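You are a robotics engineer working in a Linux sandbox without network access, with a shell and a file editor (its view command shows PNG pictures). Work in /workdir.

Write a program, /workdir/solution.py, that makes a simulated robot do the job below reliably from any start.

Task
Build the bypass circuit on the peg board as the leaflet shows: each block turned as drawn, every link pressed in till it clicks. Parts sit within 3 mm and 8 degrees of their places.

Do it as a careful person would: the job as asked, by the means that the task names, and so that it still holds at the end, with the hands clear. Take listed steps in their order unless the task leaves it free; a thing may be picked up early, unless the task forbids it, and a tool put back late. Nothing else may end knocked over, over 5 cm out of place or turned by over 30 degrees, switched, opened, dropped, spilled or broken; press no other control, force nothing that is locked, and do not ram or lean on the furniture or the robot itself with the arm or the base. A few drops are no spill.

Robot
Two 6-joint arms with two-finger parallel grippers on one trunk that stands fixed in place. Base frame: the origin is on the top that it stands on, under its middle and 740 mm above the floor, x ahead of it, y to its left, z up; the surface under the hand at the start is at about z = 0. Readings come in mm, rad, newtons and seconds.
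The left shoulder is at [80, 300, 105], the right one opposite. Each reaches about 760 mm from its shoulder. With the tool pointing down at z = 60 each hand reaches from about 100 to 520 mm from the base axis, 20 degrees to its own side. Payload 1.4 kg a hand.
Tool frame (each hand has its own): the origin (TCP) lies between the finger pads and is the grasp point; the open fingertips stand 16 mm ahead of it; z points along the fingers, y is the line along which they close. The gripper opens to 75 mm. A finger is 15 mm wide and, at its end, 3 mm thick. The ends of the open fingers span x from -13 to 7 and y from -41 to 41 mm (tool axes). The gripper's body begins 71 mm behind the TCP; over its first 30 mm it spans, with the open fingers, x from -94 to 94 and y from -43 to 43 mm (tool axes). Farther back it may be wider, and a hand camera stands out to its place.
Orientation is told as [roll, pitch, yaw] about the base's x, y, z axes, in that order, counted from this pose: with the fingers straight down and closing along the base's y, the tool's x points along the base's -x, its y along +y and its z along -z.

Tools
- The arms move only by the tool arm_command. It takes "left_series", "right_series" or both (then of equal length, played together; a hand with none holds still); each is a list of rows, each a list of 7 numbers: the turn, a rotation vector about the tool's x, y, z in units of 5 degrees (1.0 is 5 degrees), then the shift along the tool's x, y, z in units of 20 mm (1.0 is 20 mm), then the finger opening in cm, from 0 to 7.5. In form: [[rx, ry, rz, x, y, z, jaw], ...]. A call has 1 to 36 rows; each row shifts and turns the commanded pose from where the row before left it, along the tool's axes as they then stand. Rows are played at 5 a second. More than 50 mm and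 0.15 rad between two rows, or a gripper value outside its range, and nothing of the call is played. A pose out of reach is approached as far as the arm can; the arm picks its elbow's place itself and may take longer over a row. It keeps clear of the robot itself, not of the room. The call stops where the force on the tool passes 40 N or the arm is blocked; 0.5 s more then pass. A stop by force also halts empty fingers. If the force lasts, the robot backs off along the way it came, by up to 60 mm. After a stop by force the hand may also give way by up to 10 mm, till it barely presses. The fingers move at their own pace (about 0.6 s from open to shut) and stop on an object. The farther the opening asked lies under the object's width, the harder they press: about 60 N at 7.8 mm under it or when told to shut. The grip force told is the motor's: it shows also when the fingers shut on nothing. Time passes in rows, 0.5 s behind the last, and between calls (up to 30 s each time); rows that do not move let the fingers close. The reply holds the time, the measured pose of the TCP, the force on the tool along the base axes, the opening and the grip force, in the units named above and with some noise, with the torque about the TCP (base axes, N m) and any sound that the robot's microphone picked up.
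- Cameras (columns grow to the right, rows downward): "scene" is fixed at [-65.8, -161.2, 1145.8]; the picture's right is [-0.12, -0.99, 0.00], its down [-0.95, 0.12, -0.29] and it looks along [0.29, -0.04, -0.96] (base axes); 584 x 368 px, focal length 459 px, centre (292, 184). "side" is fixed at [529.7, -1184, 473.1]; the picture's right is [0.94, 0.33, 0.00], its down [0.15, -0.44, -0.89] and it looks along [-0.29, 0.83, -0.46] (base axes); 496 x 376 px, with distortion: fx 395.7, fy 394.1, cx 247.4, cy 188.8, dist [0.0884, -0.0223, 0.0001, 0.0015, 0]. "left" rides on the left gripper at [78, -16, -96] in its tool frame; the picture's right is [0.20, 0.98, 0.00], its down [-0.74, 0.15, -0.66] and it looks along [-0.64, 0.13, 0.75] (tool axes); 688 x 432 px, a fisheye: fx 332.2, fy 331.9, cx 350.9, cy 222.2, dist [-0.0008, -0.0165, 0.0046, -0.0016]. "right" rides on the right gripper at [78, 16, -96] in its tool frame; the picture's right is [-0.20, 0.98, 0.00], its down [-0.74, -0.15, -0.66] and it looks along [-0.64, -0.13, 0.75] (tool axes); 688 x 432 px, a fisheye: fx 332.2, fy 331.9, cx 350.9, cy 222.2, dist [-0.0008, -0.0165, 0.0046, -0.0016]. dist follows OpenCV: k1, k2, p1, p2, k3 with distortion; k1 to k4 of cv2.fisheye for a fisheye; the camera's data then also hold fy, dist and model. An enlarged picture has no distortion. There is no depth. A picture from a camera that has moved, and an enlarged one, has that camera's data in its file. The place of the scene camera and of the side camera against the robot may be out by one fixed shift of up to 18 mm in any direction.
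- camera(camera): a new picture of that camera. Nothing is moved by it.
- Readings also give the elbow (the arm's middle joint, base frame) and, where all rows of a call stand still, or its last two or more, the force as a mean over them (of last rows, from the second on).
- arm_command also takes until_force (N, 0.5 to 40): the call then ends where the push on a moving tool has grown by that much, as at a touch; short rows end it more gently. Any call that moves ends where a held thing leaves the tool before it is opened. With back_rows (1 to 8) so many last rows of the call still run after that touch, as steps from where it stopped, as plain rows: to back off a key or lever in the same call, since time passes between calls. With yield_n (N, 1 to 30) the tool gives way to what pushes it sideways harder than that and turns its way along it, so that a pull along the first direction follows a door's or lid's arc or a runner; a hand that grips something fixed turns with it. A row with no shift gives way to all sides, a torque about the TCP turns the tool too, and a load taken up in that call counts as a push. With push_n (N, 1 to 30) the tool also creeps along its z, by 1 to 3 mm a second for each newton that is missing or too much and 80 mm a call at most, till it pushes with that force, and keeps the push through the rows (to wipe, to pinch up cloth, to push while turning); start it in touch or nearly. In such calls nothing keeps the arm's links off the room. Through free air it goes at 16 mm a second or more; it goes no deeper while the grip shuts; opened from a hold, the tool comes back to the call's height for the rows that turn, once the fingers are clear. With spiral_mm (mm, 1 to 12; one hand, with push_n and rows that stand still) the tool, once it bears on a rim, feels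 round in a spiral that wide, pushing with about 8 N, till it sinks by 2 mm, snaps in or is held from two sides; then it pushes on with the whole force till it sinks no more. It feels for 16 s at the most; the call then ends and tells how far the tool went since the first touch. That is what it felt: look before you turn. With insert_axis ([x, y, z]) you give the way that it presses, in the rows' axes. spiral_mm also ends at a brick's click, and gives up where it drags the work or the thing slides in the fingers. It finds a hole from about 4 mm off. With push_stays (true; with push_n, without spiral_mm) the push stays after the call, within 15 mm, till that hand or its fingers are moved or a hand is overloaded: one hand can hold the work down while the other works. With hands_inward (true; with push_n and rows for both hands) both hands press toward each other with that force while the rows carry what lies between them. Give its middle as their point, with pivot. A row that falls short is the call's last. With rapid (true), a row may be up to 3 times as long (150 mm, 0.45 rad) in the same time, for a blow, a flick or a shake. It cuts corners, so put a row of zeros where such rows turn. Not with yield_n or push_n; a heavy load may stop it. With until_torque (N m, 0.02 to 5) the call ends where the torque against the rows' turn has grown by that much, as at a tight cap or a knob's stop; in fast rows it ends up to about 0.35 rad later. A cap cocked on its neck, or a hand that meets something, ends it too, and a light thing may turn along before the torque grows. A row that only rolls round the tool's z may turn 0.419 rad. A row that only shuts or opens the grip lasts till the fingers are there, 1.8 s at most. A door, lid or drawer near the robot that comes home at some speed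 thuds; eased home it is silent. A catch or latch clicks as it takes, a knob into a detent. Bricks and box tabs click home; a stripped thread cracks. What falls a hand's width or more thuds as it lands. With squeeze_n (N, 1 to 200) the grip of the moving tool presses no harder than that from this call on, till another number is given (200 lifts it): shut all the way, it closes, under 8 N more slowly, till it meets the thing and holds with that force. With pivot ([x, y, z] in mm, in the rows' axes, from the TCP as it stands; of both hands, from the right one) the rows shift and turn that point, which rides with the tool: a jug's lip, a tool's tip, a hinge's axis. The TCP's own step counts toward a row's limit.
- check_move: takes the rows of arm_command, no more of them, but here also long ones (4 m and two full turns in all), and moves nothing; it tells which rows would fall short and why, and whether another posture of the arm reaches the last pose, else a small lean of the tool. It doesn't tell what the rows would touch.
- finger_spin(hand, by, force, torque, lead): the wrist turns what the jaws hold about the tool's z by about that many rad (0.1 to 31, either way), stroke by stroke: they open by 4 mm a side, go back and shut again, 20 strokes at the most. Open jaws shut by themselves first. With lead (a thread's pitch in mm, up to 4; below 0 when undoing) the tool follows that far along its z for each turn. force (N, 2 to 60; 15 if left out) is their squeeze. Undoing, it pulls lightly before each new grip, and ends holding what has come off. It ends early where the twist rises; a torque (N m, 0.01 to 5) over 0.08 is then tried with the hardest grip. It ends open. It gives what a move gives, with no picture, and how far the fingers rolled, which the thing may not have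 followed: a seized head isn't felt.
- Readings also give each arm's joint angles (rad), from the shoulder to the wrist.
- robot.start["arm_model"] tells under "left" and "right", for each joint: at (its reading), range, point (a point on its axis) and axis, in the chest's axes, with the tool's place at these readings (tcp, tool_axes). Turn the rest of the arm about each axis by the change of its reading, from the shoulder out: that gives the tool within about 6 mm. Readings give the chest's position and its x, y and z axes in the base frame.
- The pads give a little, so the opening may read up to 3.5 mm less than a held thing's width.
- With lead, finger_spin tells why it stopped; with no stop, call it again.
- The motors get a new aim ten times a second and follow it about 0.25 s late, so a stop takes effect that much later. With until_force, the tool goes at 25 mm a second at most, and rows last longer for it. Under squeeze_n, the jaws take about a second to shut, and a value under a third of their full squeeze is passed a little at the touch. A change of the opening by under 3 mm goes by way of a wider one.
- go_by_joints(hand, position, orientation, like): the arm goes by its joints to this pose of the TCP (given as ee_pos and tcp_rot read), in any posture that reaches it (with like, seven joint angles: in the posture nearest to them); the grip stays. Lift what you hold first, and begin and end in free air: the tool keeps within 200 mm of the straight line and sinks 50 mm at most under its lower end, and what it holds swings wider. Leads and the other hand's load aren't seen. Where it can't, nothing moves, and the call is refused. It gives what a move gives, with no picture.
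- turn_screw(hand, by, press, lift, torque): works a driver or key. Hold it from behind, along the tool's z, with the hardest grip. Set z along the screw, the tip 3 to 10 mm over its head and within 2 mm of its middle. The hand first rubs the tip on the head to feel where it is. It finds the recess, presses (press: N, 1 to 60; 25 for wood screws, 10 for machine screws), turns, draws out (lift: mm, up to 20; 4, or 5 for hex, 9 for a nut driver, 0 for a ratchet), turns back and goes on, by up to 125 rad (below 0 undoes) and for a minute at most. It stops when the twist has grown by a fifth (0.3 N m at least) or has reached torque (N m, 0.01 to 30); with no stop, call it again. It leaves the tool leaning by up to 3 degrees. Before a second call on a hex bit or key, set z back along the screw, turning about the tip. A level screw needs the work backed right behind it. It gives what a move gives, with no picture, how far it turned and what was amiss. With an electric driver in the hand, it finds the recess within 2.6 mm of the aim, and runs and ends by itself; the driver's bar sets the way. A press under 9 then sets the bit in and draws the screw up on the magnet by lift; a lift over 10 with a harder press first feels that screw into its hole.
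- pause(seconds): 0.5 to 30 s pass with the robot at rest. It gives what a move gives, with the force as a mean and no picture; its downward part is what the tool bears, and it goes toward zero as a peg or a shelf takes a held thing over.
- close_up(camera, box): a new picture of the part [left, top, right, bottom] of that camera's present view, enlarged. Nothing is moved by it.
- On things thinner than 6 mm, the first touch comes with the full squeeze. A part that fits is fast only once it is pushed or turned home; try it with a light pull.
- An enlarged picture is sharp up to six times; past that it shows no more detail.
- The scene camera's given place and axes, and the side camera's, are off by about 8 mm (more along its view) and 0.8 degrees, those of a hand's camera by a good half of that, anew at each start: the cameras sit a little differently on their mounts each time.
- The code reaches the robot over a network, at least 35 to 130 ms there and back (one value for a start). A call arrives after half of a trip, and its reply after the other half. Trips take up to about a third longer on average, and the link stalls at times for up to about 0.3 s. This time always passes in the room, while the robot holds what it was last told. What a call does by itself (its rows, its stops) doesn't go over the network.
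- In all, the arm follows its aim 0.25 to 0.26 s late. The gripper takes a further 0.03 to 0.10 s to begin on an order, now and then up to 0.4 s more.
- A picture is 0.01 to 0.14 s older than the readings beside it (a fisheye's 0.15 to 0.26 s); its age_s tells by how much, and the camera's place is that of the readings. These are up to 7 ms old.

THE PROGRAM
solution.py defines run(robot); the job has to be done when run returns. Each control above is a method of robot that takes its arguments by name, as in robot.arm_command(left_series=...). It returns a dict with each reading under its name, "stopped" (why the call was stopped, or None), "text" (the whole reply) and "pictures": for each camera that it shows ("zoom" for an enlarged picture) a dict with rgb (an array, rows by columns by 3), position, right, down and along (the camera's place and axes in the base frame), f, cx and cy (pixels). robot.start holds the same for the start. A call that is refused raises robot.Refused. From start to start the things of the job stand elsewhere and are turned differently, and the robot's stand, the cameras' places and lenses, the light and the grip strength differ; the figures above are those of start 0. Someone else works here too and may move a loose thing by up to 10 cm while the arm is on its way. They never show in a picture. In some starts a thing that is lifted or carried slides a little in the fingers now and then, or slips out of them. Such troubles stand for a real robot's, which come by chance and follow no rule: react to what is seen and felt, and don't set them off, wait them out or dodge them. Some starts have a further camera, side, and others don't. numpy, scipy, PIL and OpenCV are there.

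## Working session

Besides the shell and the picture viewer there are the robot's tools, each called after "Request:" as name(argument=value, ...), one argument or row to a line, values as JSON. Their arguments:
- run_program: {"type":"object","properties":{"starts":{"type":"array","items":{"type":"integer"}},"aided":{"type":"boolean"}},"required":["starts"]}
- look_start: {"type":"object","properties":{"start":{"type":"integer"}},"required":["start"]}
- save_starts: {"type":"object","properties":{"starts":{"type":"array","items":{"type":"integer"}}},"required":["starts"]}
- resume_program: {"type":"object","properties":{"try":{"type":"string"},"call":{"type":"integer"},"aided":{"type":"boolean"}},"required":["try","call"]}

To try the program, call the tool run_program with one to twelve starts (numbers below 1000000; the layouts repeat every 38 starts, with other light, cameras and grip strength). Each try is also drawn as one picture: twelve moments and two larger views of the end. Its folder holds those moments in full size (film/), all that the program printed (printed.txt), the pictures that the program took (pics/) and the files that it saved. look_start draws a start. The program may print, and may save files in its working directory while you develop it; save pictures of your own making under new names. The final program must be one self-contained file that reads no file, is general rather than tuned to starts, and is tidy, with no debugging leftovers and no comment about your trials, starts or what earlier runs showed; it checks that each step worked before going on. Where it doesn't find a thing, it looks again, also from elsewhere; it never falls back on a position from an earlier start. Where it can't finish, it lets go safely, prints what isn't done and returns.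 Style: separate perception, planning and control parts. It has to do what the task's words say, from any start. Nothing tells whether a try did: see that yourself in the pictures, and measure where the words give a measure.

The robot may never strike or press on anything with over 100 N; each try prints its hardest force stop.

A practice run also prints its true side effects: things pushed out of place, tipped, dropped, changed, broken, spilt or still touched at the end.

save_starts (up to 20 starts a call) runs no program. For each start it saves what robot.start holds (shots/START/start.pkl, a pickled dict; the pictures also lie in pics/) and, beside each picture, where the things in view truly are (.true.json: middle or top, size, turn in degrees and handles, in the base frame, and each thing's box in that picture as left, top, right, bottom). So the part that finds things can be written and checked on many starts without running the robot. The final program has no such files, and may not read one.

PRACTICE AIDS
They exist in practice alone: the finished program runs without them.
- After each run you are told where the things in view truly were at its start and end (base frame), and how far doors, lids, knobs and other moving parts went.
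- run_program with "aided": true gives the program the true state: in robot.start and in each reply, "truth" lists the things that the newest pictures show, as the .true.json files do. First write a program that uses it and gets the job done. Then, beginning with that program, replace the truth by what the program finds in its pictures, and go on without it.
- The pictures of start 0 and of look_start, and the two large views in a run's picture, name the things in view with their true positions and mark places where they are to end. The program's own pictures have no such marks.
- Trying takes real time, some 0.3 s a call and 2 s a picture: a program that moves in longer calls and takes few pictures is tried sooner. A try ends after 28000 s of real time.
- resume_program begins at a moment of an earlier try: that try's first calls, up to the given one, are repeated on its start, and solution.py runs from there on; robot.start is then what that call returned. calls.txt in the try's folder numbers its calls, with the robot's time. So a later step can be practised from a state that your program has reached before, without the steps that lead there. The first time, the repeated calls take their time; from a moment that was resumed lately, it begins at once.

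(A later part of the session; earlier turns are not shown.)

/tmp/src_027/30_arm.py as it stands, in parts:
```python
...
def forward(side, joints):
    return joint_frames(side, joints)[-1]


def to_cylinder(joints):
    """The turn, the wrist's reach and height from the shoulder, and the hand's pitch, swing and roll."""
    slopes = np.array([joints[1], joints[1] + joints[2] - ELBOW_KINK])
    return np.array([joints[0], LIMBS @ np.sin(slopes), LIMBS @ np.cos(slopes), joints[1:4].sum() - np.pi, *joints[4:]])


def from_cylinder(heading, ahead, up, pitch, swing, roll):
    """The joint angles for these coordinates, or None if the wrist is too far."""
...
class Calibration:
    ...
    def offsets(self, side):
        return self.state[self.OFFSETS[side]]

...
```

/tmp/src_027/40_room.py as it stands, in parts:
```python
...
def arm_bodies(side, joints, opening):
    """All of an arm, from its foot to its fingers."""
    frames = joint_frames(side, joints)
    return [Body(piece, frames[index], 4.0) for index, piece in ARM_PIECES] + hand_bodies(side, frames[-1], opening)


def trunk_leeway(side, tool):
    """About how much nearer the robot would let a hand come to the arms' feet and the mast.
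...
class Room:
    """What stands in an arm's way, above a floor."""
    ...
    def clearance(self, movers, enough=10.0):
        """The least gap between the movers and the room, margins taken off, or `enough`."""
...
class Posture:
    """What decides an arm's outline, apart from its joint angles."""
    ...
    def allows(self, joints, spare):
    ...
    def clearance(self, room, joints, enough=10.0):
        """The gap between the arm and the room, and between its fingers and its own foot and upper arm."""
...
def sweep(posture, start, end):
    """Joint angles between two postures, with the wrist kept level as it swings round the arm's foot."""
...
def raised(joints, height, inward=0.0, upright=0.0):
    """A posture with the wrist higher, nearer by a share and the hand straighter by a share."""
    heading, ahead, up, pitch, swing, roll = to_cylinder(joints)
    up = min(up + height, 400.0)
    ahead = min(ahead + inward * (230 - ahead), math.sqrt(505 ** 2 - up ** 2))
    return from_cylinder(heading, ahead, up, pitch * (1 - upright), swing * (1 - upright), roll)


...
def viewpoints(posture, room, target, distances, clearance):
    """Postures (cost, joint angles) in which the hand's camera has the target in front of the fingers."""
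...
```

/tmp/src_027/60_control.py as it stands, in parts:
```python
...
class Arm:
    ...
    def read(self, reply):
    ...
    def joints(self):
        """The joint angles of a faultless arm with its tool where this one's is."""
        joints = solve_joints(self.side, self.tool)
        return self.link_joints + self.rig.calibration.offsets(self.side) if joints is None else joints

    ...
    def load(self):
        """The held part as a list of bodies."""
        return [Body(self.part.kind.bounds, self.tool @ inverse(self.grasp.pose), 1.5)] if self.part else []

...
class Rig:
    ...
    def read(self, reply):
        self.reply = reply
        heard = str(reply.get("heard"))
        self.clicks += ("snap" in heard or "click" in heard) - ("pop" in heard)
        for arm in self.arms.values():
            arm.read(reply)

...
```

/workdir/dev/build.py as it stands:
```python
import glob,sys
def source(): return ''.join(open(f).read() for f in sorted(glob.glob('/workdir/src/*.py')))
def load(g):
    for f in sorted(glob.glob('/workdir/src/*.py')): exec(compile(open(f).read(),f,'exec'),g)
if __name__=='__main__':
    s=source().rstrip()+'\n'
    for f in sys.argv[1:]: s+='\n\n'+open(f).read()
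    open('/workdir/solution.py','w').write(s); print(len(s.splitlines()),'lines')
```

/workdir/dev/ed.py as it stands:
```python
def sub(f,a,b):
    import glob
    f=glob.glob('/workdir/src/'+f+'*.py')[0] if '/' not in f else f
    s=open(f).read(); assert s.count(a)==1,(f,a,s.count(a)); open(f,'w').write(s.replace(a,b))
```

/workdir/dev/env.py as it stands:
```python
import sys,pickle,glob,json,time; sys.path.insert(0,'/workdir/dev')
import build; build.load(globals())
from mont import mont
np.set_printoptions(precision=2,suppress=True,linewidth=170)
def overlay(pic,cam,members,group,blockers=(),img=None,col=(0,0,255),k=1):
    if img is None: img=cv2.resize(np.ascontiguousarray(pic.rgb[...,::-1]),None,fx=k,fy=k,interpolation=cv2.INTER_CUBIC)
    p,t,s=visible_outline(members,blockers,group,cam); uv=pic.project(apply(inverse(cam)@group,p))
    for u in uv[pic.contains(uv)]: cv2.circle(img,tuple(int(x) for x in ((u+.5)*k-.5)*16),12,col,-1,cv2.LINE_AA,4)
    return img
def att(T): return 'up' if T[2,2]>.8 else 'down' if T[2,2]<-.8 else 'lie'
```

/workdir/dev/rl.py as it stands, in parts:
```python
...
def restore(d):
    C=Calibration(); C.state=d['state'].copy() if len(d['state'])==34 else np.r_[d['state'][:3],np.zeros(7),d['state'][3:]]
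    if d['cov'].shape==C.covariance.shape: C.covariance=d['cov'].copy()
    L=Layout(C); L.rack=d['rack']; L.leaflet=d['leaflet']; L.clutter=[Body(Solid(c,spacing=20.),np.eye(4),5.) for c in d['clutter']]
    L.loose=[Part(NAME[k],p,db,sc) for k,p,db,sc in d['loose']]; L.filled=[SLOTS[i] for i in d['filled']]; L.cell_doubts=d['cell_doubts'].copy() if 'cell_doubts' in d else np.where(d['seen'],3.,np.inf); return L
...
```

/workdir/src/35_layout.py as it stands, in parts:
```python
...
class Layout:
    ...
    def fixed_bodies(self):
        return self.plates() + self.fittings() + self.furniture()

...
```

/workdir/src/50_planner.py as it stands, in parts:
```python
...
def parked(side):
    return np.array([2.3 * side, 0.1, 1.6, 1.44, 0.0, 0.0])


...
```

```bash
cd /workdir/dev; cat rl.py; cat trace.py; ls /tmp/nopath.pkl; cat ed.py; cat plansim.py | head -80
```

```text
from data import *
class Run:
    def __init__(s,name):
        s.dir=f'/workdir/runs/{name}'; s.log=pickle.load(open(s.dir+'/log.pkl','rb')); s.meta={e[1]:e for e in s.log if e[0] in('pic','scene')}
    def pic(s,n):
        e=s.meta[n]; rgb=cv2.imread(glob.glob(f'{s.dir}/p{n}.*')[0])[...,::-1].copy()
        if e[0]=='pic': return Picture({**e[2],'rgb':rgb})
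        return Picture(dict(rgb=rgb,f=e[2][0],cx=e[3][0]+.5,cy=e[3][1]+.5,position=e[4][:3,3],right=e[4][:3,0],down=e[4][:3,1],along=e[4][:3,2]))
    def get(s,what,n=None): return [e for e in s.log if e[0]==what and (n is None or e[1]==n)]
    def robot(s,n):
        e=s.meta[n]
        if e[0]=='scene': return [b for k in (1,-1) for b in arm_bodies(k,parked(k)+[0,0,0,.05,0,0],75)]
        _,_,_,side,cam,tool,op,q,q2=e; return gripper_blockers(tool,op)+arm_bodies(side,q,op)[:2]+arm_bodies(-side,q2,75)
def restore(d):
    C=Calibration(); C.state=d['state'].copy() if len(d['state'])==34 else np.r_[d['state'][:3],np.zeros(7),d['state'][3:]]
    if d['cov'].shape==C.covariance.shape: C.covariance=d['cov'].copy()
    L=Layout(C); L.rack=d['rack']; L.leaflet=d['leaflet']; L.clutter=[Body(Solid(c,spacing=20.),np.eye(4),5.) for c in d['clutter']]
    L.loose=[Part(NAME[k],p,db,sc) for k,p,db,sc in d['loose']]; L.filled=[SLOTS[i] for i in d['filled']]; L.cell_doubts=d['cell_doubts'].copy() if 'cell_doubts' in d else np.where(d['seen'],3.,np.inf); return L
def ps(p): return f'{p.kind.name[:3]}({p.centre[0]:.0f},{p.centre[1]:.0f},{p.centre[2]:.0f} {att(p.pose)} {yaw_of(p.pose)/DEG:.0f} s{p.score:.0f})'
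def crop(p,cam,kind,T,half=60,k=2,dots=True,bl=()):
    im=overlay(p,cam,[(kind.shape,np.eye(4))],T,bl,k=k) if dots else cv2.resize(p.rgb[...,::-1].copy(),None,fx=k,fy=k,interpolation=cv2.INTER_CUBIC)
    u=np.clip(p.project(apply(inverse(cam)@T,kind.centre)),half,[p.width-half,p.height-half]).astype(int); return im[(u[1]-half)*k:(u[1]+half)*k,(u[0]-half)*k:(u[0]+half)*k].copy()
def label(im,t): cv2.putText(im,t,(2,13),0,.45,(0,255,255),1,cv2.LINE_AA); return im
def sheet(ims,cols,f='/tmp/o.png'):
    ims=list(ims); ims+=[np.zeros_like(ims[0])]*(-len(ims)%cols); cv2.imwrite(f,np.vstack([np.hstack(ims[i:i+cols]) for i in range(0,len(ims),cols)]))
cv2.setNumThreads(1)
import pickle, time, traceback, sys
np.set_printoptions(precision=1,suppress=True,linewidth=200)
OUT=open('out.txt','w'); LOG=[]; T0=time.time(); ST={'calls':0,'pics':0,'clock':0,'depth':0}
def P(*a): print('%4d %4.0f'%(ST['calls'],ST['clock']),' '*ST['depth'],*a,file=OUT,flush=True)
def tw(T): return pose_twist(T)*[57.3,57.3,57.3,1,1,1]
def att(T): return 'up' if T[2,2]>.8 else 'down' if T[2,2]<-.8 else 'lie'
def ps(p): return f'{p.kind.name[:3]}({p.centre[0]:.0f},{p.centre[1]:.0f},{p.centre[2]:.0f} {att(p.pose)} {yaw_of(p.pose)/DEG:.0f} s{p.score:.0f})'
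def hook(owner,name,before=None,after=None):
    f=owner[name] if isinstance(owner,dict) else getattr(owner,name)
    def g(*a,**k):
        if before: before(*a,**k)
        r=f(*a,**k)
        if after: after(r,*a,**k)
        return r
    owner.__setitem__(name,g) if isinstance(owner,dict) else setattr(owner,name,g)
class TimeUp(BaseException): pass
LIMIT=2700
def _call(r,rig,name,**k):
    if time.time()-T0>LIMIT and not ST.get('up'): ST['up']=1; Job.finish=lambda j:print('TIME UP',len(j.layout.filled)); raise TimeUp()
    if name=='arm_command': LOG.append(('cmd',ST['calls']+1,k,{a:b for a,b in r.items() if a not in('text','pictures')}))
    ST['calls']+=1; ST['clock']=r.get('clock',ST['clock'])
    if name in('camera','close_up'): ST['pics']+=1; ST['last']=r['pictures']
    if r.get('truth') and name=='camera': LOG.append(('truth',ST['calls'],r['truth']))
    if any('out of reach' in x for x in r): P('  ! short',[v for x,v in r.items() if 'out of reach' in x][0][:120])
    if (r.get('heard') or r.get('stopped')) and not ST.get('pushing'): P('  !',(r.get('stopped') or '').replace('the force on the tool changed by as much as was asked','touch').split('; the commanded')[0][:150],r.get('heard',''),k.get('until_force'),[r[s+'_ft_force'] for s in SIDES if s+'_series' in k])
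hook(Rig,'call',after=_call)
def _pic(r,arm):
    ST['pic']=r; r.n=ST['calls']; cv2.imwrite(f'p{r.n}.png',r.rgb[...,::-1]); d={k:v for k,v in ST['last'][arm.name].items() if k!='rgb'}
    LOG.append(('pic',r.n,d,arm.side,arm.camera,arm.tool,arm.opening,arm.joints,arm.rig.arms[-arm.side].joints))
hook(Arm,'picture',after=_pic)
def _scene(r,rig): r.n=ST['calls']; cv2.imwrite(f'p{r.n}.png',r.rgb[...,::-1]); LOG.append(('scene',r.n,r.focal,r.centre,r.told))
hook(Rig,'scene_picture',after=_scene)
def snap(L): return dict(state=L.calibration.state.copy(),cov=L.calibration.covariance.copy(),rack=L.rack,leaflet=L.leaflet,clutter=[b.solid.corners for b in L.clutter],loose=[(q.kind.name,q.pose,q.doubt,q.score) for q in L.loose],filled=[SLOTS.index(s) for s in L.filled],cell_doubts=L.cell_doubts.copy())
def _fb(f,L,view,robot,doubt): P(' board p%d'%view[0].n,'%.2f'%f.support,f.count,tw(inverse(L.board)@f.pose),'doubt',doubt*[57,57,57,1,1,1]); LOG.append(('board',view[0].n,view[1],f.pose,snap(L)))
hook(Layout,'fit_board',after=_fb)
def _sp0(L,view,robot,low,high,doubt): LOG.append(('before',view[0].n,view[1],low,high,snap(L),doubt)); ST['t']=time.time()
def _sp(r,L,view,robot,low,high,doubt): P(' parts p%d %.0fs'%(view[0].n,time.time()-ST['t']),*map(ps,r)); LOG.append(('parts',view[0].n,view[1],[(q.kind.name,q.pose) for q in r]))
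hook(Layout,'see_parts',_sp0,_sp)
def _zoom(r,arm,body,picture):
    r=r[1][0]; r.n=ST['calls']; cv2.imwrite(f'p{r.n}.jpg',r.rgb[...,::-1],[1,96]); d={k:v for k,v in ST['last']['zoom'].items() if k!='rgb'}
    LOG.append(('pic',r.n,d,arm.side,arm.camera,arm.tool,arm.opening,arm.joints,arm.rig.arms[-arm.side].joints))
hook(Arm,'two_views',after=_zoom)
hook(globals(),'fit_offered',after=lambda r,wide,close,f,k,place:(P(' offered p%d'%wide[0].n,wide[1][:3,:3].T@(apply(r,k.centre)-apply(place,k.centre))),LOG.append(('offered',wide[0].n,wide[1],k.name,r,place))))
def _fl(r,view,close,tool,opening,kind,held,m): P(' load p%d'%view[0].n,opening,'m' if m else 'new','NONE' if r is None else tw(r@inverse(held))); LOG.append(('load',view[0].n,view[1],kind.name,tool@(held if r is None else r),tool@held,m))
hook(globals(),'fit_load',after=_fl)
hook(globals(),'fit_fingers',after=lambda f,view,tool,o:P(' fingers %.2f'%f.support,tw(inverse(tool)@f.pose)))
hook(globals(),'locate',after=lambda f,*a:P(' locate %.2f'%f.support,tw(f.pose)))
hook(globals(),'find_path',after=lambda r,po,room,a,b,w:r is None and (P(' NOPATH',w,a,b),LOG.append(('nopath',0,po.side,a,b,po.opening))))
hook(Layout,'sits',after=lambda r,L,view,robot,board,slot:(r or P(' sits',r,slot),LOG.append(('sits',view[0].n,view[1],slot.kind.name,board@slot.pose,r))))
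def _ch(p,job,parts): P('plan %.0fs'%(time.time()-ST['t']),len(parts),p and ('LR'[p.side<0],ps(p.part),'axis',p.grasp.axis,'g%.1f c%.1f care%d'%(p.grasp.cost,p.cost,CARES.index(p.care))))
hook(Job,'choose',lambda *a:ST.update(t=time.time()),lambda p,job,parts,*a:_ch(p,job,parts))
hook(globals(),'held_attitude',after=lambda r,c,t,o,k,held:r is held or P(' ROLLED',tw(inverse(held)@r)))
hook(Arm,'grip',before=lambda arm,part,grasp:P(' grip off',tw(inverse(part.pose@grasp.entry)@arm.tool)))
def _tr(job,arm):
    T=job.rig.reply.get('truth'); c=apply(arm.load[0].pose,[0,0,9]) if arm.part else None
    o=[t for t in T or () if t['name']=='outlet block']
    if not o or c is None or arm.part.kind is not WHITE_LINK: return ''
    s=np.array(o[0]['centre'][:2])+[0,30]+[ST['slot'].x,ST['slot'].y]
    t=min([t for t in T if t['name']=='short link'],key=lambda t:np.linalg.norm(t['centre'][:2]-s),default=None)
    return t and np.r_[t['centre'][:2]-s,t['centre'][2]-32,t['yaw']%180-90,t['tilt']]
def _p0(job,arm,T,*a): ST.update(pushing=1,steps=[]); P(' push from',arm.tool[:3,3]-T[:3,3],tw(inverse(T)@arm.tool)[:3],_tr(job,arm))
def _p1(r,job,arm,T,*a): ST.update(pushing=0); P(' pushed',r is None or 'False h%.1f'%r,arm.tool[:3,3]-T[:3,3],' '.join(ST['steps']),_tr(job,arm))
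hook(Job,'press',_p0,_p1)
hook(Arm,'load_error',after=lambda r,arm,T:ST.get('pushing') and ST['steps'].append('%.1f/%.1f/%.0fN'%(*r,arm.rig.reply[arm.name+'_ft_force'][2])))
hook(Job,'seat',lambda job,arm,slot,*a:ST.update(slot=slot))
hook(Job,'seat',lambda job,arm,slot,*a:P('SEAT',slot,'real %.0f'%(time.time()-T0)))
hook(Job,'set_down',lambda job,arm,T:P('SETDOWN',T[:3,3],att(T)))
hook(Job,'hand_over',lambda job,arm,d:P('HANDOVER',d.target[:3,3]))
hook(Job,'lose',lambda job,p:P('LOSE',ps(p)))
hook(Job,'inspect',lambda job,p,k=None:P('INSPECT',p))
hook(Job,'survey',lambda job:P('SURVEY'))
hook(Job,'check_all',lambda job:P('CHECKALL'))
hook(Job,'let_go',lambda job,arm:P('LETGO'))
hook(Layout,'forget',lambda L,p:P(' forget',ps(p)))
hook(Job,'look_further',lambda job,c,a:P('FURTHER',len(c)))
hook(Job,'steady',lambda job:P('RECOVER',sys.exc_info()[1],[(a.opening,a.tool[:3,3]) for a in job.arms.values()]))
hook(Job,'set_up',after=lambda r,job:P('SETUP',job.calibration.state[:3],[job.calibration.offsets(s)/DEG for s in (1,-1)],'real %.0f'%(time.time()-T0)))
_run=run
def run(robot):
    try: _run(robot)
    except TimeUp: P('TIME UP')
    except BaseException: P(traceback.format_exc()); raise
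    finally: P('END real %.0f'%(time.time()-T0)); pickle.dump(LOG,open('log.pkl','wb'))
/tmp/nopath.pkl
def sub(f,a,b):
    import glob
    f=glob.glob('/workdir/src/'+f+'*.py')[0] if '/' not in f else f
    s=open(f).read(); assert s.count(a)==1,(f,a,s.count(a)); open(f,'w').write(s.replace(a,b))
from rl import *
def layout(n):
    d=pickle.load(open(f'/tmp/lay{n}.pkl','rb')); L=restore(d); seen=L.loose; L.calibration.state[3:]=0
    T=truth(n); L.loose=[replace(p,doubt=1.) for p in seen if p.kind is RED_LINK][:4]
    for t in T:
        k=NAME[t['name']]; m=[p.pose for p in seen if p.kind is k and np.hypot(*(p.centre[:2]-t['centre'][:2]))<12 and (att(p.pose)=='up')==(t['tilt']<30)]
        L.loose.append(Part(k,m[0] if m else flat_pose(*t['centre'][:2],t['yaw']*DEG),1.))
    return L
def sim(n):
    L=layout(n); J={s:parked(s) for s in (1,-1)}; log=''; t0=time.time(); tp=0
    def move(side,q,op,load=None,skip=None):
        nonlocal log,tp
        t=time.time(); room=Room(L.fixed_bodies()+[p.body for p in L.loose]+arm_bodies(-side,J[-side],75),floor=18.); path=find_path(Posture(side,np.zeros(6),op,load),room,J[side],q); tp+=time.time()-t
        if path is None: log+='!NOPATH '
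        elif load:
            z=max(forward(side,j)[2,3] for j in path)
            if z>130: log+=f'^{z:.0f}'
        J[side]=q
    for step in (2,3,4):
        for it in range(40):
            slots=[s for s in SLOTS if s.step==step and s not in L.filled]; parts=[p for p in L.loose if any(s.kind is p.kind for s in slots)]
            if not parts: break
            plan=None
            for care in CARES:
                for direct in (True,False):
                    for p in parts:
                        plan=Planner(L,p,slots,J,care).plan((1,-1),direct)
                        if plan: break
                    if plan: break
                if plan: break
            if not plan: log+=f'STUCK{[(p.kind.name,p.centre.round(),att(p.pose)) for p in parts]} '; [L.loose.remove(p) for p in parts]; break
            s,g,p=plan.side,plan.grasp,plan.part; log+='LR'[s<0]+('' if care is CARES[0] else f'c{CARES.index(care)}')+('' if g.cost<1 else f'({g.cost:.0f})')
            if np.any(J[-s]!=parked(-s)): move(-s,parked(-s),75)
            move(s,plan.hover,looking_width(g)); L.loose.remove(p); d=Planner(L,p,slots,J,care).delivery(s,g,True)
            if d and d.taken:
                log+='H'; move(s,solve_joints(s,d.target@g.pose),g.width,Body(p.kind.bounds,inverse(g.pose))); move(-s,solve_joints(-s,d.target@d.taken.pose@shift(0,0,-MEETING_RUN)),40)
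                J[-s]=solve_joints(-s,d.target@d.taken.pose); J[s]=solve_joints(s,d.target@g.pose@shift(0,0,-MEETING_RUN)); move(s,parked(s),g.width+18); s,g=-s,d.taken; d=Planner(L,p,slots,J,care).delivery(s,g,False)
            if not d: log+='NODELIV '; continue
            move(s,solve_joints(s,lifted(d.target@g.pose,HOVER)),g.width,Body(p.kind.bounds,inverse(g.pose)))
            if d.slot: L.filled.append(d.slot); log+=' '
            else: L.loose.insert(0,Part(p.kind,d.target,1.)); log+='>'
    print(n,len(L.filled),'%.0fs/%.0fs'%(time.time()-t0,tp),log,flush=True)
if __name__=='__main__':
    for n in sys.argv[1:]: sim(int(n))
```

```bash
cd /workdir/dev; export OMP_NUM_THREADS=1; head -20 data.py; python3 - <<'EOF'
from rl import *
C=pickle.load(open('/tmp/nopath.pkl','rb'))
seen=set()
np.set_printoptions(precision=2,suppress=True,linewidth=200)
for run,e,snap in C:
    _,_,side,a,b,op=e
    key=(run,tuple(a.round(1)),tuple(b.round(1)))
    if key in seen: continue
    seen.add(key)
    print(run,side,to_cylinder(a),to_cylinder(b),op)
EOF
```

```text
from env import *
def tiles(n):
    t=pickle.load(open(glob.glob(f'/workdir/runs/00[567]_start{n}/tiles.pkl')[0],'rb')); return [Picture(c) for c in t]
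def truth(n):
    seen={}
    for f in glob.glob(f'/workdir/shots/{n}/pics/*.true.json'):
        for t in json.load(open(f))['things']: seen[(t['name'],tuple(t['centre']))]=t
    return list(seen.values())
def start(n): return pickle.load(open(f'/workdir/shots/{n}/start.pkl','rb'))
NAME={k.name:k for k in KINDS}
def scene(n):
    import os
    f=f'/tmp/scene{n}.pkl'
    if not os.path.exists(f):
        t=pickle.load(open(glob.glob(f'/workdir/runs/00[567]_start{n}/tiles.pkl')[0],'rb')); c=t[0]; k=int(np.ceil(c['position'][2]/c['f']/1.1))
        H,W=c['rgb'].shape[:2]; out=cv2.resize(c['rgb'],None,fx=k,fy=k,interpolation=cv2.INTER_CUBIC)
        U,V=np.meshgrid((np.arange(W*k)+.5-c['cx']*k)/(c['f']*k),(np.arange(H*k)+.5-c['cy']*k)/(c['f']*k))
        for z in t[1:]:
            u=(U*z['f']+z['cx']-.5).astype('f4'); v=(V*z['f']+z['cy']-.5).astype('f4'); h,w=z['rgb'].shape[:2]; m=(u>0)&(u<w-1)&(v>0)&(v<h-1)
            out[m]=cv2.remap(z['rgb'],u,v,cv2.INTER_CUBIC)[m]
028_start38 -1 [ -0.25 357.18 200.67  -0.13  -0.49  -1.28] [  2.22 215.55 173.94   0.21  -0.12   0.5 ] 75.0
028_start38 -1 [ -0.25 357.1  200.87  -0.13  -0.49  -1.28] [  2.29 263.97 146.52   0.42  -0.19   0.4 ] 75.0
028_start38 -1 [  2.47 203.96 228.49  -0.2   -0.57  -1.22] [  0.41 425.98 222.57  -0.22  -0.22  -0.77] 75.0
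028_start38 -1 [  2.47 203.96 228.49  -0.2   -0.57  -1.22] [  0.   298.94 226.49  -0.    -0.     1.17] 75.0
028_start38 -1 [  2.47 203.98 228.62  -0.2   -0.57  -1.22] [ -0.49 286.43 226.49   0.    -0.     1.28] 75.0
028_start38 -1 [  2.47 204.   228.75  -0.2   -0.57  -1.22] [ -0.04 399.35 226.49   0.    -0.     1.22] 75.0
028_start38 -1 [  2.47 204.   228.75  -0.2   -0.57  -1.22] [  0.08 239.81 226.49   0.    -0.     1.1 ] 75.0
028_start38 -1 [  2.47 204.31 228.72  -0.2   -0.57  -1.22] [ -1.63 448.4  221.13  -0.3   -0.1   -0.32] 75.0
028_start38 -1 [  2.47 204.31 228.72  -0.2   -0.57  -1.22] [ -0.26 415.17 221.65  -0.27  -0.16  -0.51] 75.0
028_start38 -1 [  2.47 204.31 228.72  -0.2   -0.57  -1.22] [  0.18 324.45 226.49   0.    -0.     1.  ] 75.0
028_start38 -1 [  2.47 204.31 228.72  -0.2   -0.57  -1.22] [ -0.51 461.96 196.58  -0.4    0.45   0.81] 75.0
028_start38 -1 [  2.47 204.31 228.72  -0.2   -0.57  -1.22] [ -0.32 294.78 226.49  -0.    -0.     1.5 ] 75.0
028_start38 -1 [  2.47 204.31 228.72  -0.2   -0.57  -1.22] [ -0.19 406.25 226.49   0.    -0.     1.36] 75.0
028_start38 -1 [  2.47 204.31 228.72  -0.2   -0.57  -1.22] [ -0.99 453.58 221.86  -0.51  -0.31  -0.5 ] 75.0
028_start38 -1 [  2.47 204.31 228.72  -0.2   -0.57  -1.22] [ -1.26 442.58 190.57  -0.57  -0.17  -0.26] 75.0
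028_start38 -1 [  2.47 204.31 228.72  -0.2   -0.57  -1.22] [ -0.08 199.72 226.49   0.    -0.     1.26] 75.0
028_start38 -1 [  2.47 204.31 228.72  -0.2   -0.57  -1.22] [ -2.3  277.04 290.61  -0.     0.     0.  ] 75.0
```

```bash
cd /workdir/dev; export OMP_NUM_THREADS=1; python3 - <<'EOF'
from rl import *
C=pickle.load(open('/tmp/nopath.pkl','rb'))
L=restore(C[0][2]); side=-1
room=Room(L.fixed_bodies()+[p.body for p in L.loose]+arm_bodies(1,parked(1),75),18.)
po=Posture(side,np.zeros(6))
np.set_printoptions(precision=0,suppress=True,linewidth=200)
for ahead in (110,130,150,170,200,230):
  for up in (200,260,320,380):
    row=[]
    for roll in (-1.5,-.75,0,.75,1.5):
        qs=[from_cylinder(h,ahead,up,0,0,roll) for h in np.arange(1.0,2.7,.15)]
        ok=all(po.allows(q,0.0) for q in qs); ok2=all(po.allows(q,-0.1) for q in qs)
        row.append('%s%3.0f/%3.0f'%(' ' if ok else '~' if ok2 else 'X',min(po.clearance(room,q,50) for q in qs),min(trunk_leeway(side,forward(side,q)) for q in qs)))
    print(ahead,up,*row, from_cylinder(0,ahead,up,0,0,0)*100)
EOF
```

```text
110 200 X -1/-16 X-14/-19 X  5/-22 X-14/-26 X -1/-19 [  0. -56. 247. 124.   0.   0.]
110 260   15/ 42 X  1/ 41 X 11/ 35 X  1/ 34   15/ 37 [  0. -56. 223. 147.   0.   0.]
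110 320 X 49/ 96 X 31/100 X 43/ 95 X 31/ 94 X 49/ 95 [  0. -50. 195. 169.   0.   0.]
110 380 X 50/107 X 50/111 X 50/116 X 50/120 X 50/111 [  0. -40. 164. 190.   0.   0.]
130 200   16/ -6    4/-14 X 19/-10    4/-20   16/ -6 [  0. -47. 242. 119.   0.   0.]
130 260   37/ 47   20/ 43   28/ 41   20/ 36   37/ 43 [  0. -48. 219. 143.   0.   0.]
130 320 X 50/ 76 X 46/ 80 X 50/ 86 X 46/ 90 X 50/ 83 [  0. -43. 192. 165.   0.   0.]
130 380 X 50/ 87 X 50/ 91 X 50/ 97 X 50/100 X 50/ 92 [  0. -33. 160. 187.   0.   0.]
150 200   21/  7   20/ -2 X 26/  5   20/ -7   21/ 10 [  0. -38. 237. 115.   0.   0.]
150 260   37/ 47   36/ 49   47/ 49   37/ 42   39/ 52 [  0. -40. 214. 140.   0.   0.]
150 320 ~ 43/ 57 ~ 45/ 61 ~ 50/ 66 ~ 46/ 70 ~ 43/ 64 [  0. -35. 187. 162.   0.   0.]
150 380 X 49/ 67 X 45/ 71 X 50/ 77 X 47/ 81 X 49/ 73 [  0. -26. 156. 185.   0.   0.]
170 200    5/ 18   10/ 12   20/ 22    7/ 10    5/ 15 [  0. -29. 232. 112.   0.   0.]
170 260   23/ 27   25/ 31   30/ 36   19/ 40   24/ 38 [  0. -32. 209. 137.   0.   0.]
170 320 ~ 27/ 38 ~ 26/ 41 ~ 36/ 47 ~ 28/ 51 ~ 27/ 44 [  0. -28. 183. 160.   0.   0.]
170 380 X 34/ 48 X 35/ 52 X 41/ 57 X 32/ 61 X 34/ 55 [  0. -20. 151. 183.   0.   0.]
200 200   -8/-10   -4/ -5   -1/  0  -10/  4  -12/ -9 [  0. -17. 222. 109.   0.   0.]
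200 260   -3/ -3   -3/  1    9/  7   -1/ 11   -2/ 10 [  0. -20. 201. 134.   0.   0.]
200 320 ~  5/  8 ~  5/ 12 ~  9/ 18 ~ -1/ 22 ~  5/ 14 [  0. -17. 174. 157.   0.   0.]
200 380 X 11/ 18 X 14/ 22 X 21/ 28 X 13/ 32 X 10/ 26 [  0.  -9. 142. 181.   0.   0.]
230 200  -30/-39  -27/-34  -20/-29  -27/-26  -28/-29 [  0.  -5. 212. 108.   0.   0.]
230 260  -25/-32  -27/-28  -18/-23  -29/-19  -25/-18 [  0.  -8. 191. 132.   0.   0.]
230 320 ~-18/-21 ~-13/-16 ~-12/-11 ~-17/ -8 ~-20/-15 [  0.  -6. 165. 156.   0.   0.]
230 380 X-12/-11 X-13/ -7 X -4/ -2 X-10/  2 X-11/ -2 [  0.   2. 131. 181.   0.   0.]
```

```bash
cd /workdir/dev; export OMP_NUM_THREADS=1; python3 - <<'EOF'
from ed import sub
sub('40','''def find_path(posture''','''def tucked(joints):
    """A posture with the same heading and roll in which the arm can swing past the mast."""
    return from_cylinder(joints[0], 150.0, 260.0, 0.0, 0.0, joints[5])


def find_path(posture''')
sub('40','''    detours += [[raised(joints, *random''','''    detours += [[raised(start, height), tucked(start), tucked(end), raised(end, height)] for height in (0, 30, 80)]
    detours += [[raised(joints, *random''')
EOF
python3 build.py trace.py; python3 - <<'EOF'
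from rl import *
C=pickle.load(open('/tmp/nopath.pkl','rb'))
seen=set()
np.set_printoptions(precision=2,suppress=True,linewidth=200)
for run,e,snap in C:
    _,_,side,a,b,op=e
    key=(run,tuple(a.round(1)),tuple(b.round(1)))
    if key in seen: continue
    seen.add(key)
    L=restore(snap); room=Room(L.fixed_bodies()+[p.body for p in L.loose]+arm_bodies(-side,parked(-side),75),18.)
    po=Posture(side,L.calibration.offsets(side),op); t=time.time()
    p=find_path(po,room,a,b)
    print(to_cylinder(a)[:3],to_cylinder(b)[:3],p and (len(p),round(min(po.clearance(room,q,50) for q in p)),round(min(trunk_leeway(side,forward(side,q)) for q in p))),'%.1fs'%(time.time()-t))
EOF
```

```text
2601 lines
[ -0.25 357.18 200.67] [  2.22 215.55 173.94] (61, 12, 25) 0.1s
[ -0.25 357.1  200.87] [  2.29 263.97 146.52] None 0.4s
[  2.47 203.96 228.49] [  0.41 425.98 222.57] (47, 21, 38) 0.1s
[  2.47 203.96 228.49] [  0.   298.94 226.49] (63, 24, 38) 0.1s
[  2.47 203.98 228.62] [ -0.49 286.43 226.49] (68, 24, 38) 0.1s
[  2.47 204.   228.75] [ -0.04 399.35 226.49] (67, 24, 38) 0.1s
[  2.47 204.   228.75] [  0.08 239.81 226.49] (59, 24, 38) 0.1s
[  2.47 204.31 228.72] [ -1.63 448.4  221.13] (72, 24, 38) 0.1s
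[  2.47 204.31 228.72] [ -0.26 415.17 221.65] (56, 23, 38) 0.1s
[  2.47 204.31 228.72] [  0.18 324.45 226.49] (61, 24, 38) 0.1s
[  2.47 204.31 228.72] [ -0.51 461.96 196.58] (73, 20, 38) 0.1s
[  2.47 204.31 228.72] [ -0.32 294.78 226.49] (69, 24, 38) 0.1s
[  2.47 204.31 228.72] [ -0.19 406.25 226.49] (70, 24, 38) 0.1s
[  2.47 204.31 228.72] [ -0.99 453.58 221.86] (67, 24, 38) 0.1s
[  2.47 204.31 228.72] [ -1.26 442.58 190.57] (71, 24, 38) 0.1s
[  2.47 204.31 228.72] [ -0.08 199.72 226.49] (61, 24, 38) 0.1s
[  2.47 204.31 228.72] [ -2.3  277.04 290.61] (72, 24, 38) 0.1s
```

```bash
cd /workdir/dev; export OMP_NUM_THREADS=1; python3 - <<'EOF'
from ed import sub
import glob
f=glob.glob('/workdir/src/40*')[0]; s=open(f).read()
a=s.index("    random = np.random.default_rng(0)\n"); b=s.index("def viewpoints(")
s=s[:a]+'''    def free_leg(first, last, guesses):
        detours = [[]] + [[raised(joints, height, inward, inward) for joints in (first, last)]
                          for inward in (0.0, 0.4, 1.0) for height in (12, 25, 45, 80, 130)]
        detours += [[raised(joints, *random.random(3) * [180, 1, 1]) + random.normal(0, [0.25, 0, 0, 0, 0, 0.6])
                     for joints in (first, last)] for _ in range(guesses)]
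        paths = (joined(sweep(posture, a, b) for a, b in zip([first, *stops], [*stops, last])) for stops in detours)
        return next((path for path in paths if all(map(is_free, path[::5] + path))), None)

    random = np.random.default_rng(0)
    for guesses, stops in itertools.product((0, 60), ([], [tucked(start), tucked(end)])):
        legs = [free_leg(a, b, guesses) for a, b in zip([start, *stops], [*stops, end])]
        if all(legs):
            return joined(legs)
    return None


'''+s[b:]
s=s.replace('''def find_path(posture''','''def joined(legs):
    """One path of several, with a short halt at each corner."""
    return [joints for leg in legs for joints in leg + leg[-1:]][:-1]


def find_path(posture''')
open(f,'w').write(s)
EOF
python3 build.py trace.py; cat > nopath.py <<'EOF'
from rl import *
C=pickle.load(open('/tmp/nopath.pkl','rb'))
seen=set()
np.set_printoptions(precision=2,suppress=True,linewidth=200)
for run,e,snap in C:
    _,_,side,a,b,op=e
    key=(run,tuple(a.round(1)),tuple(b.round(1)))
    if key in seen: continue
    seen.add(key)
    L=restore(snap); room=Room(L.fixed_bodies()+[p.body for p in L.loose]+arm_bodies(-side,parked(-side),75),18.)
    po=Posture(side,L.calibration.offsets(side),op); t=time.time()
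    p=find_path(po,room,a,b)
    print(to_cylinder(a)[:3],to_cylinder(b)[:3],p and (len(p),round(min(po.clearance(room,q,50) for q in p)),round(min(trunk_leeway(side,forward(side,q)) for q in p))),'%.1fs'%(time.time()-t))
EOF
python3 nopath.py | head -5
```

```text
2608 lines
[ -0.25 357.18 200.67] [  2.22 215.55 173.94] (57, 12, 25) 0.2s
[ -0.25 357.1  200.87] [  2.29 263.97 146.52] (84, 9, 34) 0.9s
[  2.47 203.96 228.49] [  0.41 425.98 222.57] (43, 21, 46) 0.1s
[  2.47 203.96 228.49] [  0.   298.94 226.49] (59, 31, 46) 0.1s
[  2.47 203.98 228.62] [ -0.49 286.43 226.49] (64, 31, 46) 0.1s
```

```bash
cd /workdir/dev; export OMP_NUM_THREADS=1; cat > escape.py <<'EOF'
from rl import *
C=pickle.load(open('/tmp/nopath.pkl','rb'))
np.set_printoptions(precision=2,suppress=True,linewidth=200)
L=restore(C[0][2]); rng=np.random.default_rng(1); n=bad=0; t0=time.time(); low=0
while time.time()-t0<100:
    side=rng.choice([1,-1]); po=Posture(side,np.zeros(6))
    room=Room(L.fixed_bodies()+[p.body for p in L.loose]+arm_bodies(-side,parked(-side),75),18.)
    pt=np.array([rng.uniform(-60,250),rng.uniform(-450,450),10])
    V=[q for c,q in viewpoints(po,room,pt,(200,260),20.)]
    for q in [V[i] for i in rng.permutation(len(V))[:2]]:
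        n+=1; p=next(filter(None,(find_path(po,room,q,parked(side),w) for w in (12,6,2))),None)
        if p is None: bad+=1; print('none',side,to_cylinder(q))
        elif (m:=min(trunk_leeway(side,forward(side,j)) for j in p))<0: low+=1; print('leeway',round(m),side,to_cylinder(q))
print(n,bad,low)
EOF
python3 escape.py
```

```text
1895 0 0
```

```bash
cd /workdir/runs; ls -d 028*; awk '$1>=1215 && $1<=1320' 028_start38/out.txt | cut -c1-220
```

```text
028_start38
028_start45
028_start79
028_start87
1217 1999   pushed True [0.6 0.4 0. ] 4.3/0.7/-0N 2.1/0.8/0N 0.0/0.9/3N [0. 0. 0. 0. 0.]
1222 2004   board p1222 0.85 2852 [-0.2  0.1  0.1 -0.6  0.2  0.3] doubt [0.  0.  0.  0.2 0.2 0.2]
1222 2004  plan 1s 1 ('R', 'sho(390,-359,17 down 83 s117)', 'axis', 1, 'g5.5 c18.3 care1')
1226 2014   parts p1226 2s sho(389,-360,18 down 83 s92)
1226 2014  plan 1s 1 ('R', 'sho(389,-360,18 down 83 s92)', 'axis', 1, 'g4.0 c15.9 care1')
1229 2021   parts p1229 4s sho(388,-363,21 down 83 s112)
1229 2021  plan 1s 1 ('R', 'sho(388,-363,21 down 83 s112)', 'axis', 1, 'g3.5 c15.2 care1')
1232 2029   parts p1232 2s sho(390,-360,18 down 83 s123)
1232 2029  plan 1s 1 ('R', 'sho(390,-360,18 down 83 s123)', 'axis', 1, 'g3.5 c15.5 care1')
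1235 2038    ! stopped in row 4 (right hand): touch  10.0 [[-1.0, 0.6, 1.7]]
1235 2038  RECOVER the right hand met something on its way [(60.8, array([-112. ,  491.2,  157.3])), (19.8, array([ 387.8, -366.3,   47.4]))]
1238 2042  plan 1s 1 ('R', 'sho(390,-360,18 down 83 s123)', 'axis', 1, 'g4.0 c16.6 care1')
1242 2053   parts p1242 2s sho(391,-352,24 down 82 s68)
1242 2053  plan 0s 1 ('R', 'sho(391,-352,24 down 82 s68)', 'axis', 1, 'g2.5 c14.2 care0')
1246 2065   parts p1246 4s sho(389,-360,18 down 84 s98)
1246 2065  plan 1s 1 ('R', 'sho(389,-360,18 down 84 s98)', 'axis', 1, 'g4.0 c16.8 care1')
1250 2079   parts p1250 3s sho(391,-352,24 down 82 s71)
1250 2079  plan 0s 1 ('R', 'sho(391,-352,24 down 82 s71)', 'axis', 1, 'g2.5 c14.2 care0')
1257 2098   grip off [-0.3 -0.1  0.2  0.2  0.3  0.6]
1258 2099  RECOVER the right hand didn't get the short link [(60.8, array([-112.1,  491.2,  157.3])), (0.0, array([ 393.3, -356.7,   40.2]))]
1262 2104  plan 0s 1 ('R', 'sho(391,-352,24 down 82 s71)', 'axis', 1, 'g4.0 c15.4 care0')
1266 2114   parts p1266 3s sho(386,-359,18 down 91 s58)
1266 2114  plan 1s 1 ('R', 'sho(386,-359,18 down 91 s58)', 'axis', 1, 'g4.0 c15.4 care1')
1269 2122   parts p1269 3s
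1269 2122  LOSE sho(386,-359,18 down 91 s58)
1269 2122   forget sho(386,-359,18 down 91 s58)
1269 2122  RECOVER the short link isn't where it was [(60.8, array([-112.1,  491.2,  157.3])), (55.5, array([ 385.8, -339. ,   69.6]))]
1271 2127  INSPECT [ 385.8 -358.7   17.6]
1274 2130   parts p1274 4s sho(387,-358,18 down 90 s149)
1274 2130  plan 1s 1 ('R', 'sho(387,-358,18 down 90 s149)', 'axis', 1, 'g5.5 c17.5 care1')
1277 2138   parts p1277 2s
1277 2138  LOSE sho(387,-358,18 down 90 s149)
1277 2138   forget sho(387,-358,18 down 90 s149)
1277 2138  RECOVER the short link isn't where it was [(60.8, array([-112.1,  491.2,  157.3])), (55.5, array([ 387.2, -325.3,   66.7]))]
1279 2143  INSPECT [ 387.2 -358.3   18.4]
1282 2146   parts p1282 3s sho(387,-358,18 down 90 s127)
1282 2146  plan 1s 1 ('R', 'sho(387,-358,18 down 90 s127)', 'axis', 1, 'g4.0 c18.6 care1')
1285 2153   parts p1285 3s
1285 2153  LOSE sho(387,-358,18 down 90 s127)
1285 2153   forget sho(387,-358,18 down 90 s127)
1285 2153  RECOVER the short link isn't where it was [(60.8, array([-112.1,  491.2,  157.3])), (55.5, array([ 387.2, -335.4,   73.1]))]
1287 2158  INSPECT [ 386.9 -358.2   17.8]
1290 2161   parts p1290 4s
1293 2170   parts p1293 4s sho(386,-358,18 down 90 s94)
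1293 2170  plan 1s 1 ('R', 'sho(386,-358,18 down 90 s94)', 'axis', 1, 'g3.5 c19.4 care1')
1296 2182   parts p1296 3s sho(386,-359,17 down 91 s93)
1296 2182  plan 1s 1 ('R', 'sho(386,-359,17 down 91 s93)', 'axis', 1, 'g5.5 c20.1 care1')
1299 2190    ! stopped in row 4 (right hand): touch  10.0 [[-0.5, 0.0, 4.3]]
1299 2190  RECOVER the right hand met something on its way [(60.8, array([-112.1,  491.2,  157.3])), (19.5, array([ 385. , -362.9,   47.1]))]
1302 2194  plan 2s 1 ('R', 'sho(386,-359,17 down 91 s93)', 'axis', 1, 'g5.5 c21.1 care1')
1306 2206   parts p1306 2s
1306 2206  LOSE sho(386,-359,17 down 91 s93)
1306 2206   forget sho(386,-359,17 down 91 s93)
1306 2206  RECOVER the short link isn't where it was [(60.8, array([-112.1,  491.2,  157.3])), (55.5, array([ 385.3, -326.7,   66. ]))]
1308 2210  INSPECT [ 386.3 -358.6   17.5]
1311 2214   parts p1311 4s sho(387,-358,18 down 91 s143)
1311 2214  plan 6s 1 ('R', 'sho(387,-358,18 down 91 s143)', 'axis', 1, 'g6.6 c19.5 care2')
1315 2232   parts p1315 1s
1315 2232  LOSE sho(387,-358,18 down 91 s143)
1315 2232   forget sho(387,-358,18 down 91 s143)
1315 2232  RECOVER the short link isn't where it was [(60.8, array([-112.1,  491.2,  157.3])), (70.7, array([ 374.3, -384. ,   62.3]))]
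1317 2235  INSPECT [ 387.3 -358.2   17.7]
1320 2241   parts p1320 3s
```

```bash
cd /workdir/runs; awk '$1>=1240 && $1<=1365' 028_start79/out.txt | cut -c1-200
```

```text
1247 2205   parts p1247 5s sho(317,103,21 down 68 s137)
1247 2205  plan 0s 1 ('R', 'sho(317,103,21 down 68 s137)', 'axis', 1, 'g0.5 c12.2 care1')
1250 2213   parts p1250 4s sho(318,108,18 down 69 s149)
1250 2213  plan 2s 1 ('R', 'sho(318,108,18 down 69 s149)', 'axis', 1, 'g3.5 c16.8 care3')
1254 2226    ! stopped in row 4 (right hand): touch  10.0 [[-0.3, -1.3, -1.5]]
1254 2226  RECOVER the right hand met something on its way [(59.8, array([-107.2,  486.3,  157.1])), (34.6, array([314.9, 105.1,  41.9]))]
1257 2230  plan 7s 1 ('L', 'sho(318,108,18 down 69 s149)', 'axis', 1, 'g2.5 c16.8 care3')
1265 2268   parts p1265 2s sho(320,110,18 down 69 s129)
1265 2268  plan 7s 1 ('R', 'sho(320,110,18 down 69 s129)', 'axis', 1, 'g2.5 c16.9 care3')
1274 2310   parts p1274 3s sho(319,106,18 down 68 s148)
1274 2310  plan 1s 1 ('R', 'sho(319,106,18 down 68 s148)', 'axis', 1, 'g5.5 c16.9 care1')
1277 2318   parts p1277 4s sho(318,107,18 down 69 s124)
1277 2318  plan 2s 1 ('R', 'sho(318,107,18 down 69 s124)', 'axis', 1, 'g3.5 c17.2 care3')
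1281 2331    ! stopped in row 4 (right hand): touch  10.0 [[-0.5, -1.2, 5.7]]
1281 2331  RECOVER the right hand met something on its way [(59.8, array([-106.5,  484.2,  155.2])), (27.6, array([314.2,  92.5,  43.9]))]
1284 2335  plan 1s 1 ('L', 'sho(318,107,18 down 69 s124)', 'axis', 1, 'g4.0 c16.9 care1')
1291 2364   parts p1291 1s sho(321,117,28 up 71 s109)
1291 2364  plan 1s 1 ('L', 'sho(321,117,28 up 71 s109)', 'axis', 0, 'g0.0 c10.0 care0')
1294 2371   parts p1294 7s sho(319,109,18 down 69 s118)
1294 2371  plan 5s 1 ('L', 'sho(319,109,18 down 69 s118)', 'axis', 1, 'g2.5 c16.7 care3')
1297 2389   parts p1297 1s sho(320,110,17 down 70 s112)
1297 2389  plan 5s 1 ('L', 'sho(320,110,17 down 70 s112)', 'axis', 1, 'g4.5 c17.6 care3')
1299 2398    ! stopped in row 4 (left hand): touch  10.0 [[-1.7, 0.4, 3.1]]
1299 2398  RECOVER the left hand met something on its way [(23.8, array([307.4, 108.1,  52.1])), (27.6, array([-107.4, -484.4,  157.3]))]
1302 2402  plan 8s 1 ('R', 'sho(320,110,17 down 70 s112)', 'axis', 1, 'g4.5 c18.9 care3')
1311 2443   parts p1311 3s sho(318,104,20 down 67 s144)
1311 2443  plan 1s 1 ('L', 'sho(318,104,20 down 67 s144)', 'axis', 1, 'g3.5 c16.2 care1')
1320 2480   parts p1320 1s sho(320,109,18 down 69 s109)
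1320 2480  plan 5s 1 ('L', 'sho(320,109,18 down 69 s109)', 'axis', 1, 'g3.0 c17.0 care3')
1323 2491   parts p1323 1s sho(320,109,18 down 69 s150)
1323 2491  plan 5s 1 ('L', 'sho(320,109,18 down 69 s150)', 'axis', 1, 'g3.5 c17.0 care3')
1326 2503    ! stopped in row 4 (left hand): touch  10.0 [[-0.8, 0.8, 4.6]]
1326 2503  RECOVER the left hand met something on its way [(34.6, array([326.3, 115.5,  48. ])), (59.8, array([-106.1, -486.8,  155.1]))]
1329 2507  plan 1s 1 ('R', 'sho(320,109,18 down 69 s150)', 'axis', 1, 'g7.1 c19.5 care1')
1337 2537   parts p1337 3s sho(318,105,19 down 68 s84)
1337 2537  plan 1s 1 ('L', 'sho(318,105,19 down 68 s84)', 'axis', 1, 'g4.0 c16.7 care1')
1344 2567   parts p1344 1s sho(320,109,18 down 69 s155)
1344 2567  plan 5s 1 ('L', 'sho(320,109,18 down 69 s155)', 'axis', 1, 'g3.0 c16.9 care3')
1347 2577   parts p1347 1s sho(319,109,18 down 69 s131)
1347 2577  plan 5s 1 ('L', 'sho(319,109,18 down 69 s131)', 'axis', 1, 'g3.0 c16.9 care3')
1350 2589    ! stopped in row 4 (left hand): touch  10.0 [[-2.1, 0.4, 5.6]]
1350 2589  RECOVER the left hand met something on its way [(34.6, array([321.1, 111.4,  45.5])), (55.6, array([-106.2, -485.3,  156.4]))]
1353 2592  plan 9s 1 ('L', 'sho(319,109,18 down 69 s131)', 'axis', 1, 'g4.5 c18.2 care3')
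1356 2606   parts p1356 2s sho(319,109,18 down 69 s127)
1356 2606  plan 8s 1 ('L', 'sho(319,109,18 down 69 s127)', 'axis', 1, 'g4.5 c18.1 care3')
1359 2620    ! stopped in row 3 (left hand): touch  10.0 [[-1.7, 2.0, 4.7]]
1359 2620  RECOVER the left hand met something on its way [(23.8, array([315.1, 116.3,  42. ])), (55.6, array([-106.2, -485.2,  156.4]))]
1362 2624  plan 8s 1 ('L', 'sho(319,109,18 down 69 s127)', 'axis', 1, 'g4.0 c18.8 care3')
```

```bash
cd /workdir/dev; export OMP_NUM_THREADS=1; cat show.py; S=330 python3 show.py 028_start38 1226@387,-358,18,45 1274@387,-358,18,45 1277@387,-358,18,45 1311@387,-358,18,45; cp /tmp/o.png /tmp/o1.png; S=330 python3 show.py 028_start79 1250@319,109,18,45 1274@319,109,18,45 1323@319,109,18,45 1356@319,109,18,45; python3 -c "
import cv2,numpy as np
cv2.imwrite('/tmp/o.png',np.vstack([cv2.imread('/tmp/o1.png'),cv2.imread('/tmp/o.png')]))"
```

```text
import os,sys
from rl import *
r=Run(sys.argv[1]); ims=[]; S=int(os.environ.get('S',340))
for a in sys.argv[2:]:
    n,_,at=a.partition('@'); n=int(n); p=r.pic(n); im=p.rgb[...,::-1]
    if at:
        v=[float(x) for x in at.split(',')]; e=r.meta[n]
        cam=e[4] if e[0]=='pic' else [x for x in r.get('before',n)][0][2]
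        u=p.project(apply(inverse(cam),np.array(v[:3]))); d=np.linalg.norm(cam[:3,3]-v[:3]); h=int((v[3] if len(v)>3 else 60)*p.focal[0]/d)
        im=cv2.getRectSubPix(np.ascontiguousarray(im),(2*h,2*h),tuple(map(float,u)))
    im=cv2.resize(im,(S,int(S*im.shape[0]/im.shape[1])),interpolation=cv2.INTER_CUBIC); o=np.zeros((S,S,3),np.uint8); o[:im.shape[0]]=im[:S]; ims.append(label(o,str(n)))
sheet(ims,int(os.environ.get('C',4)))
```

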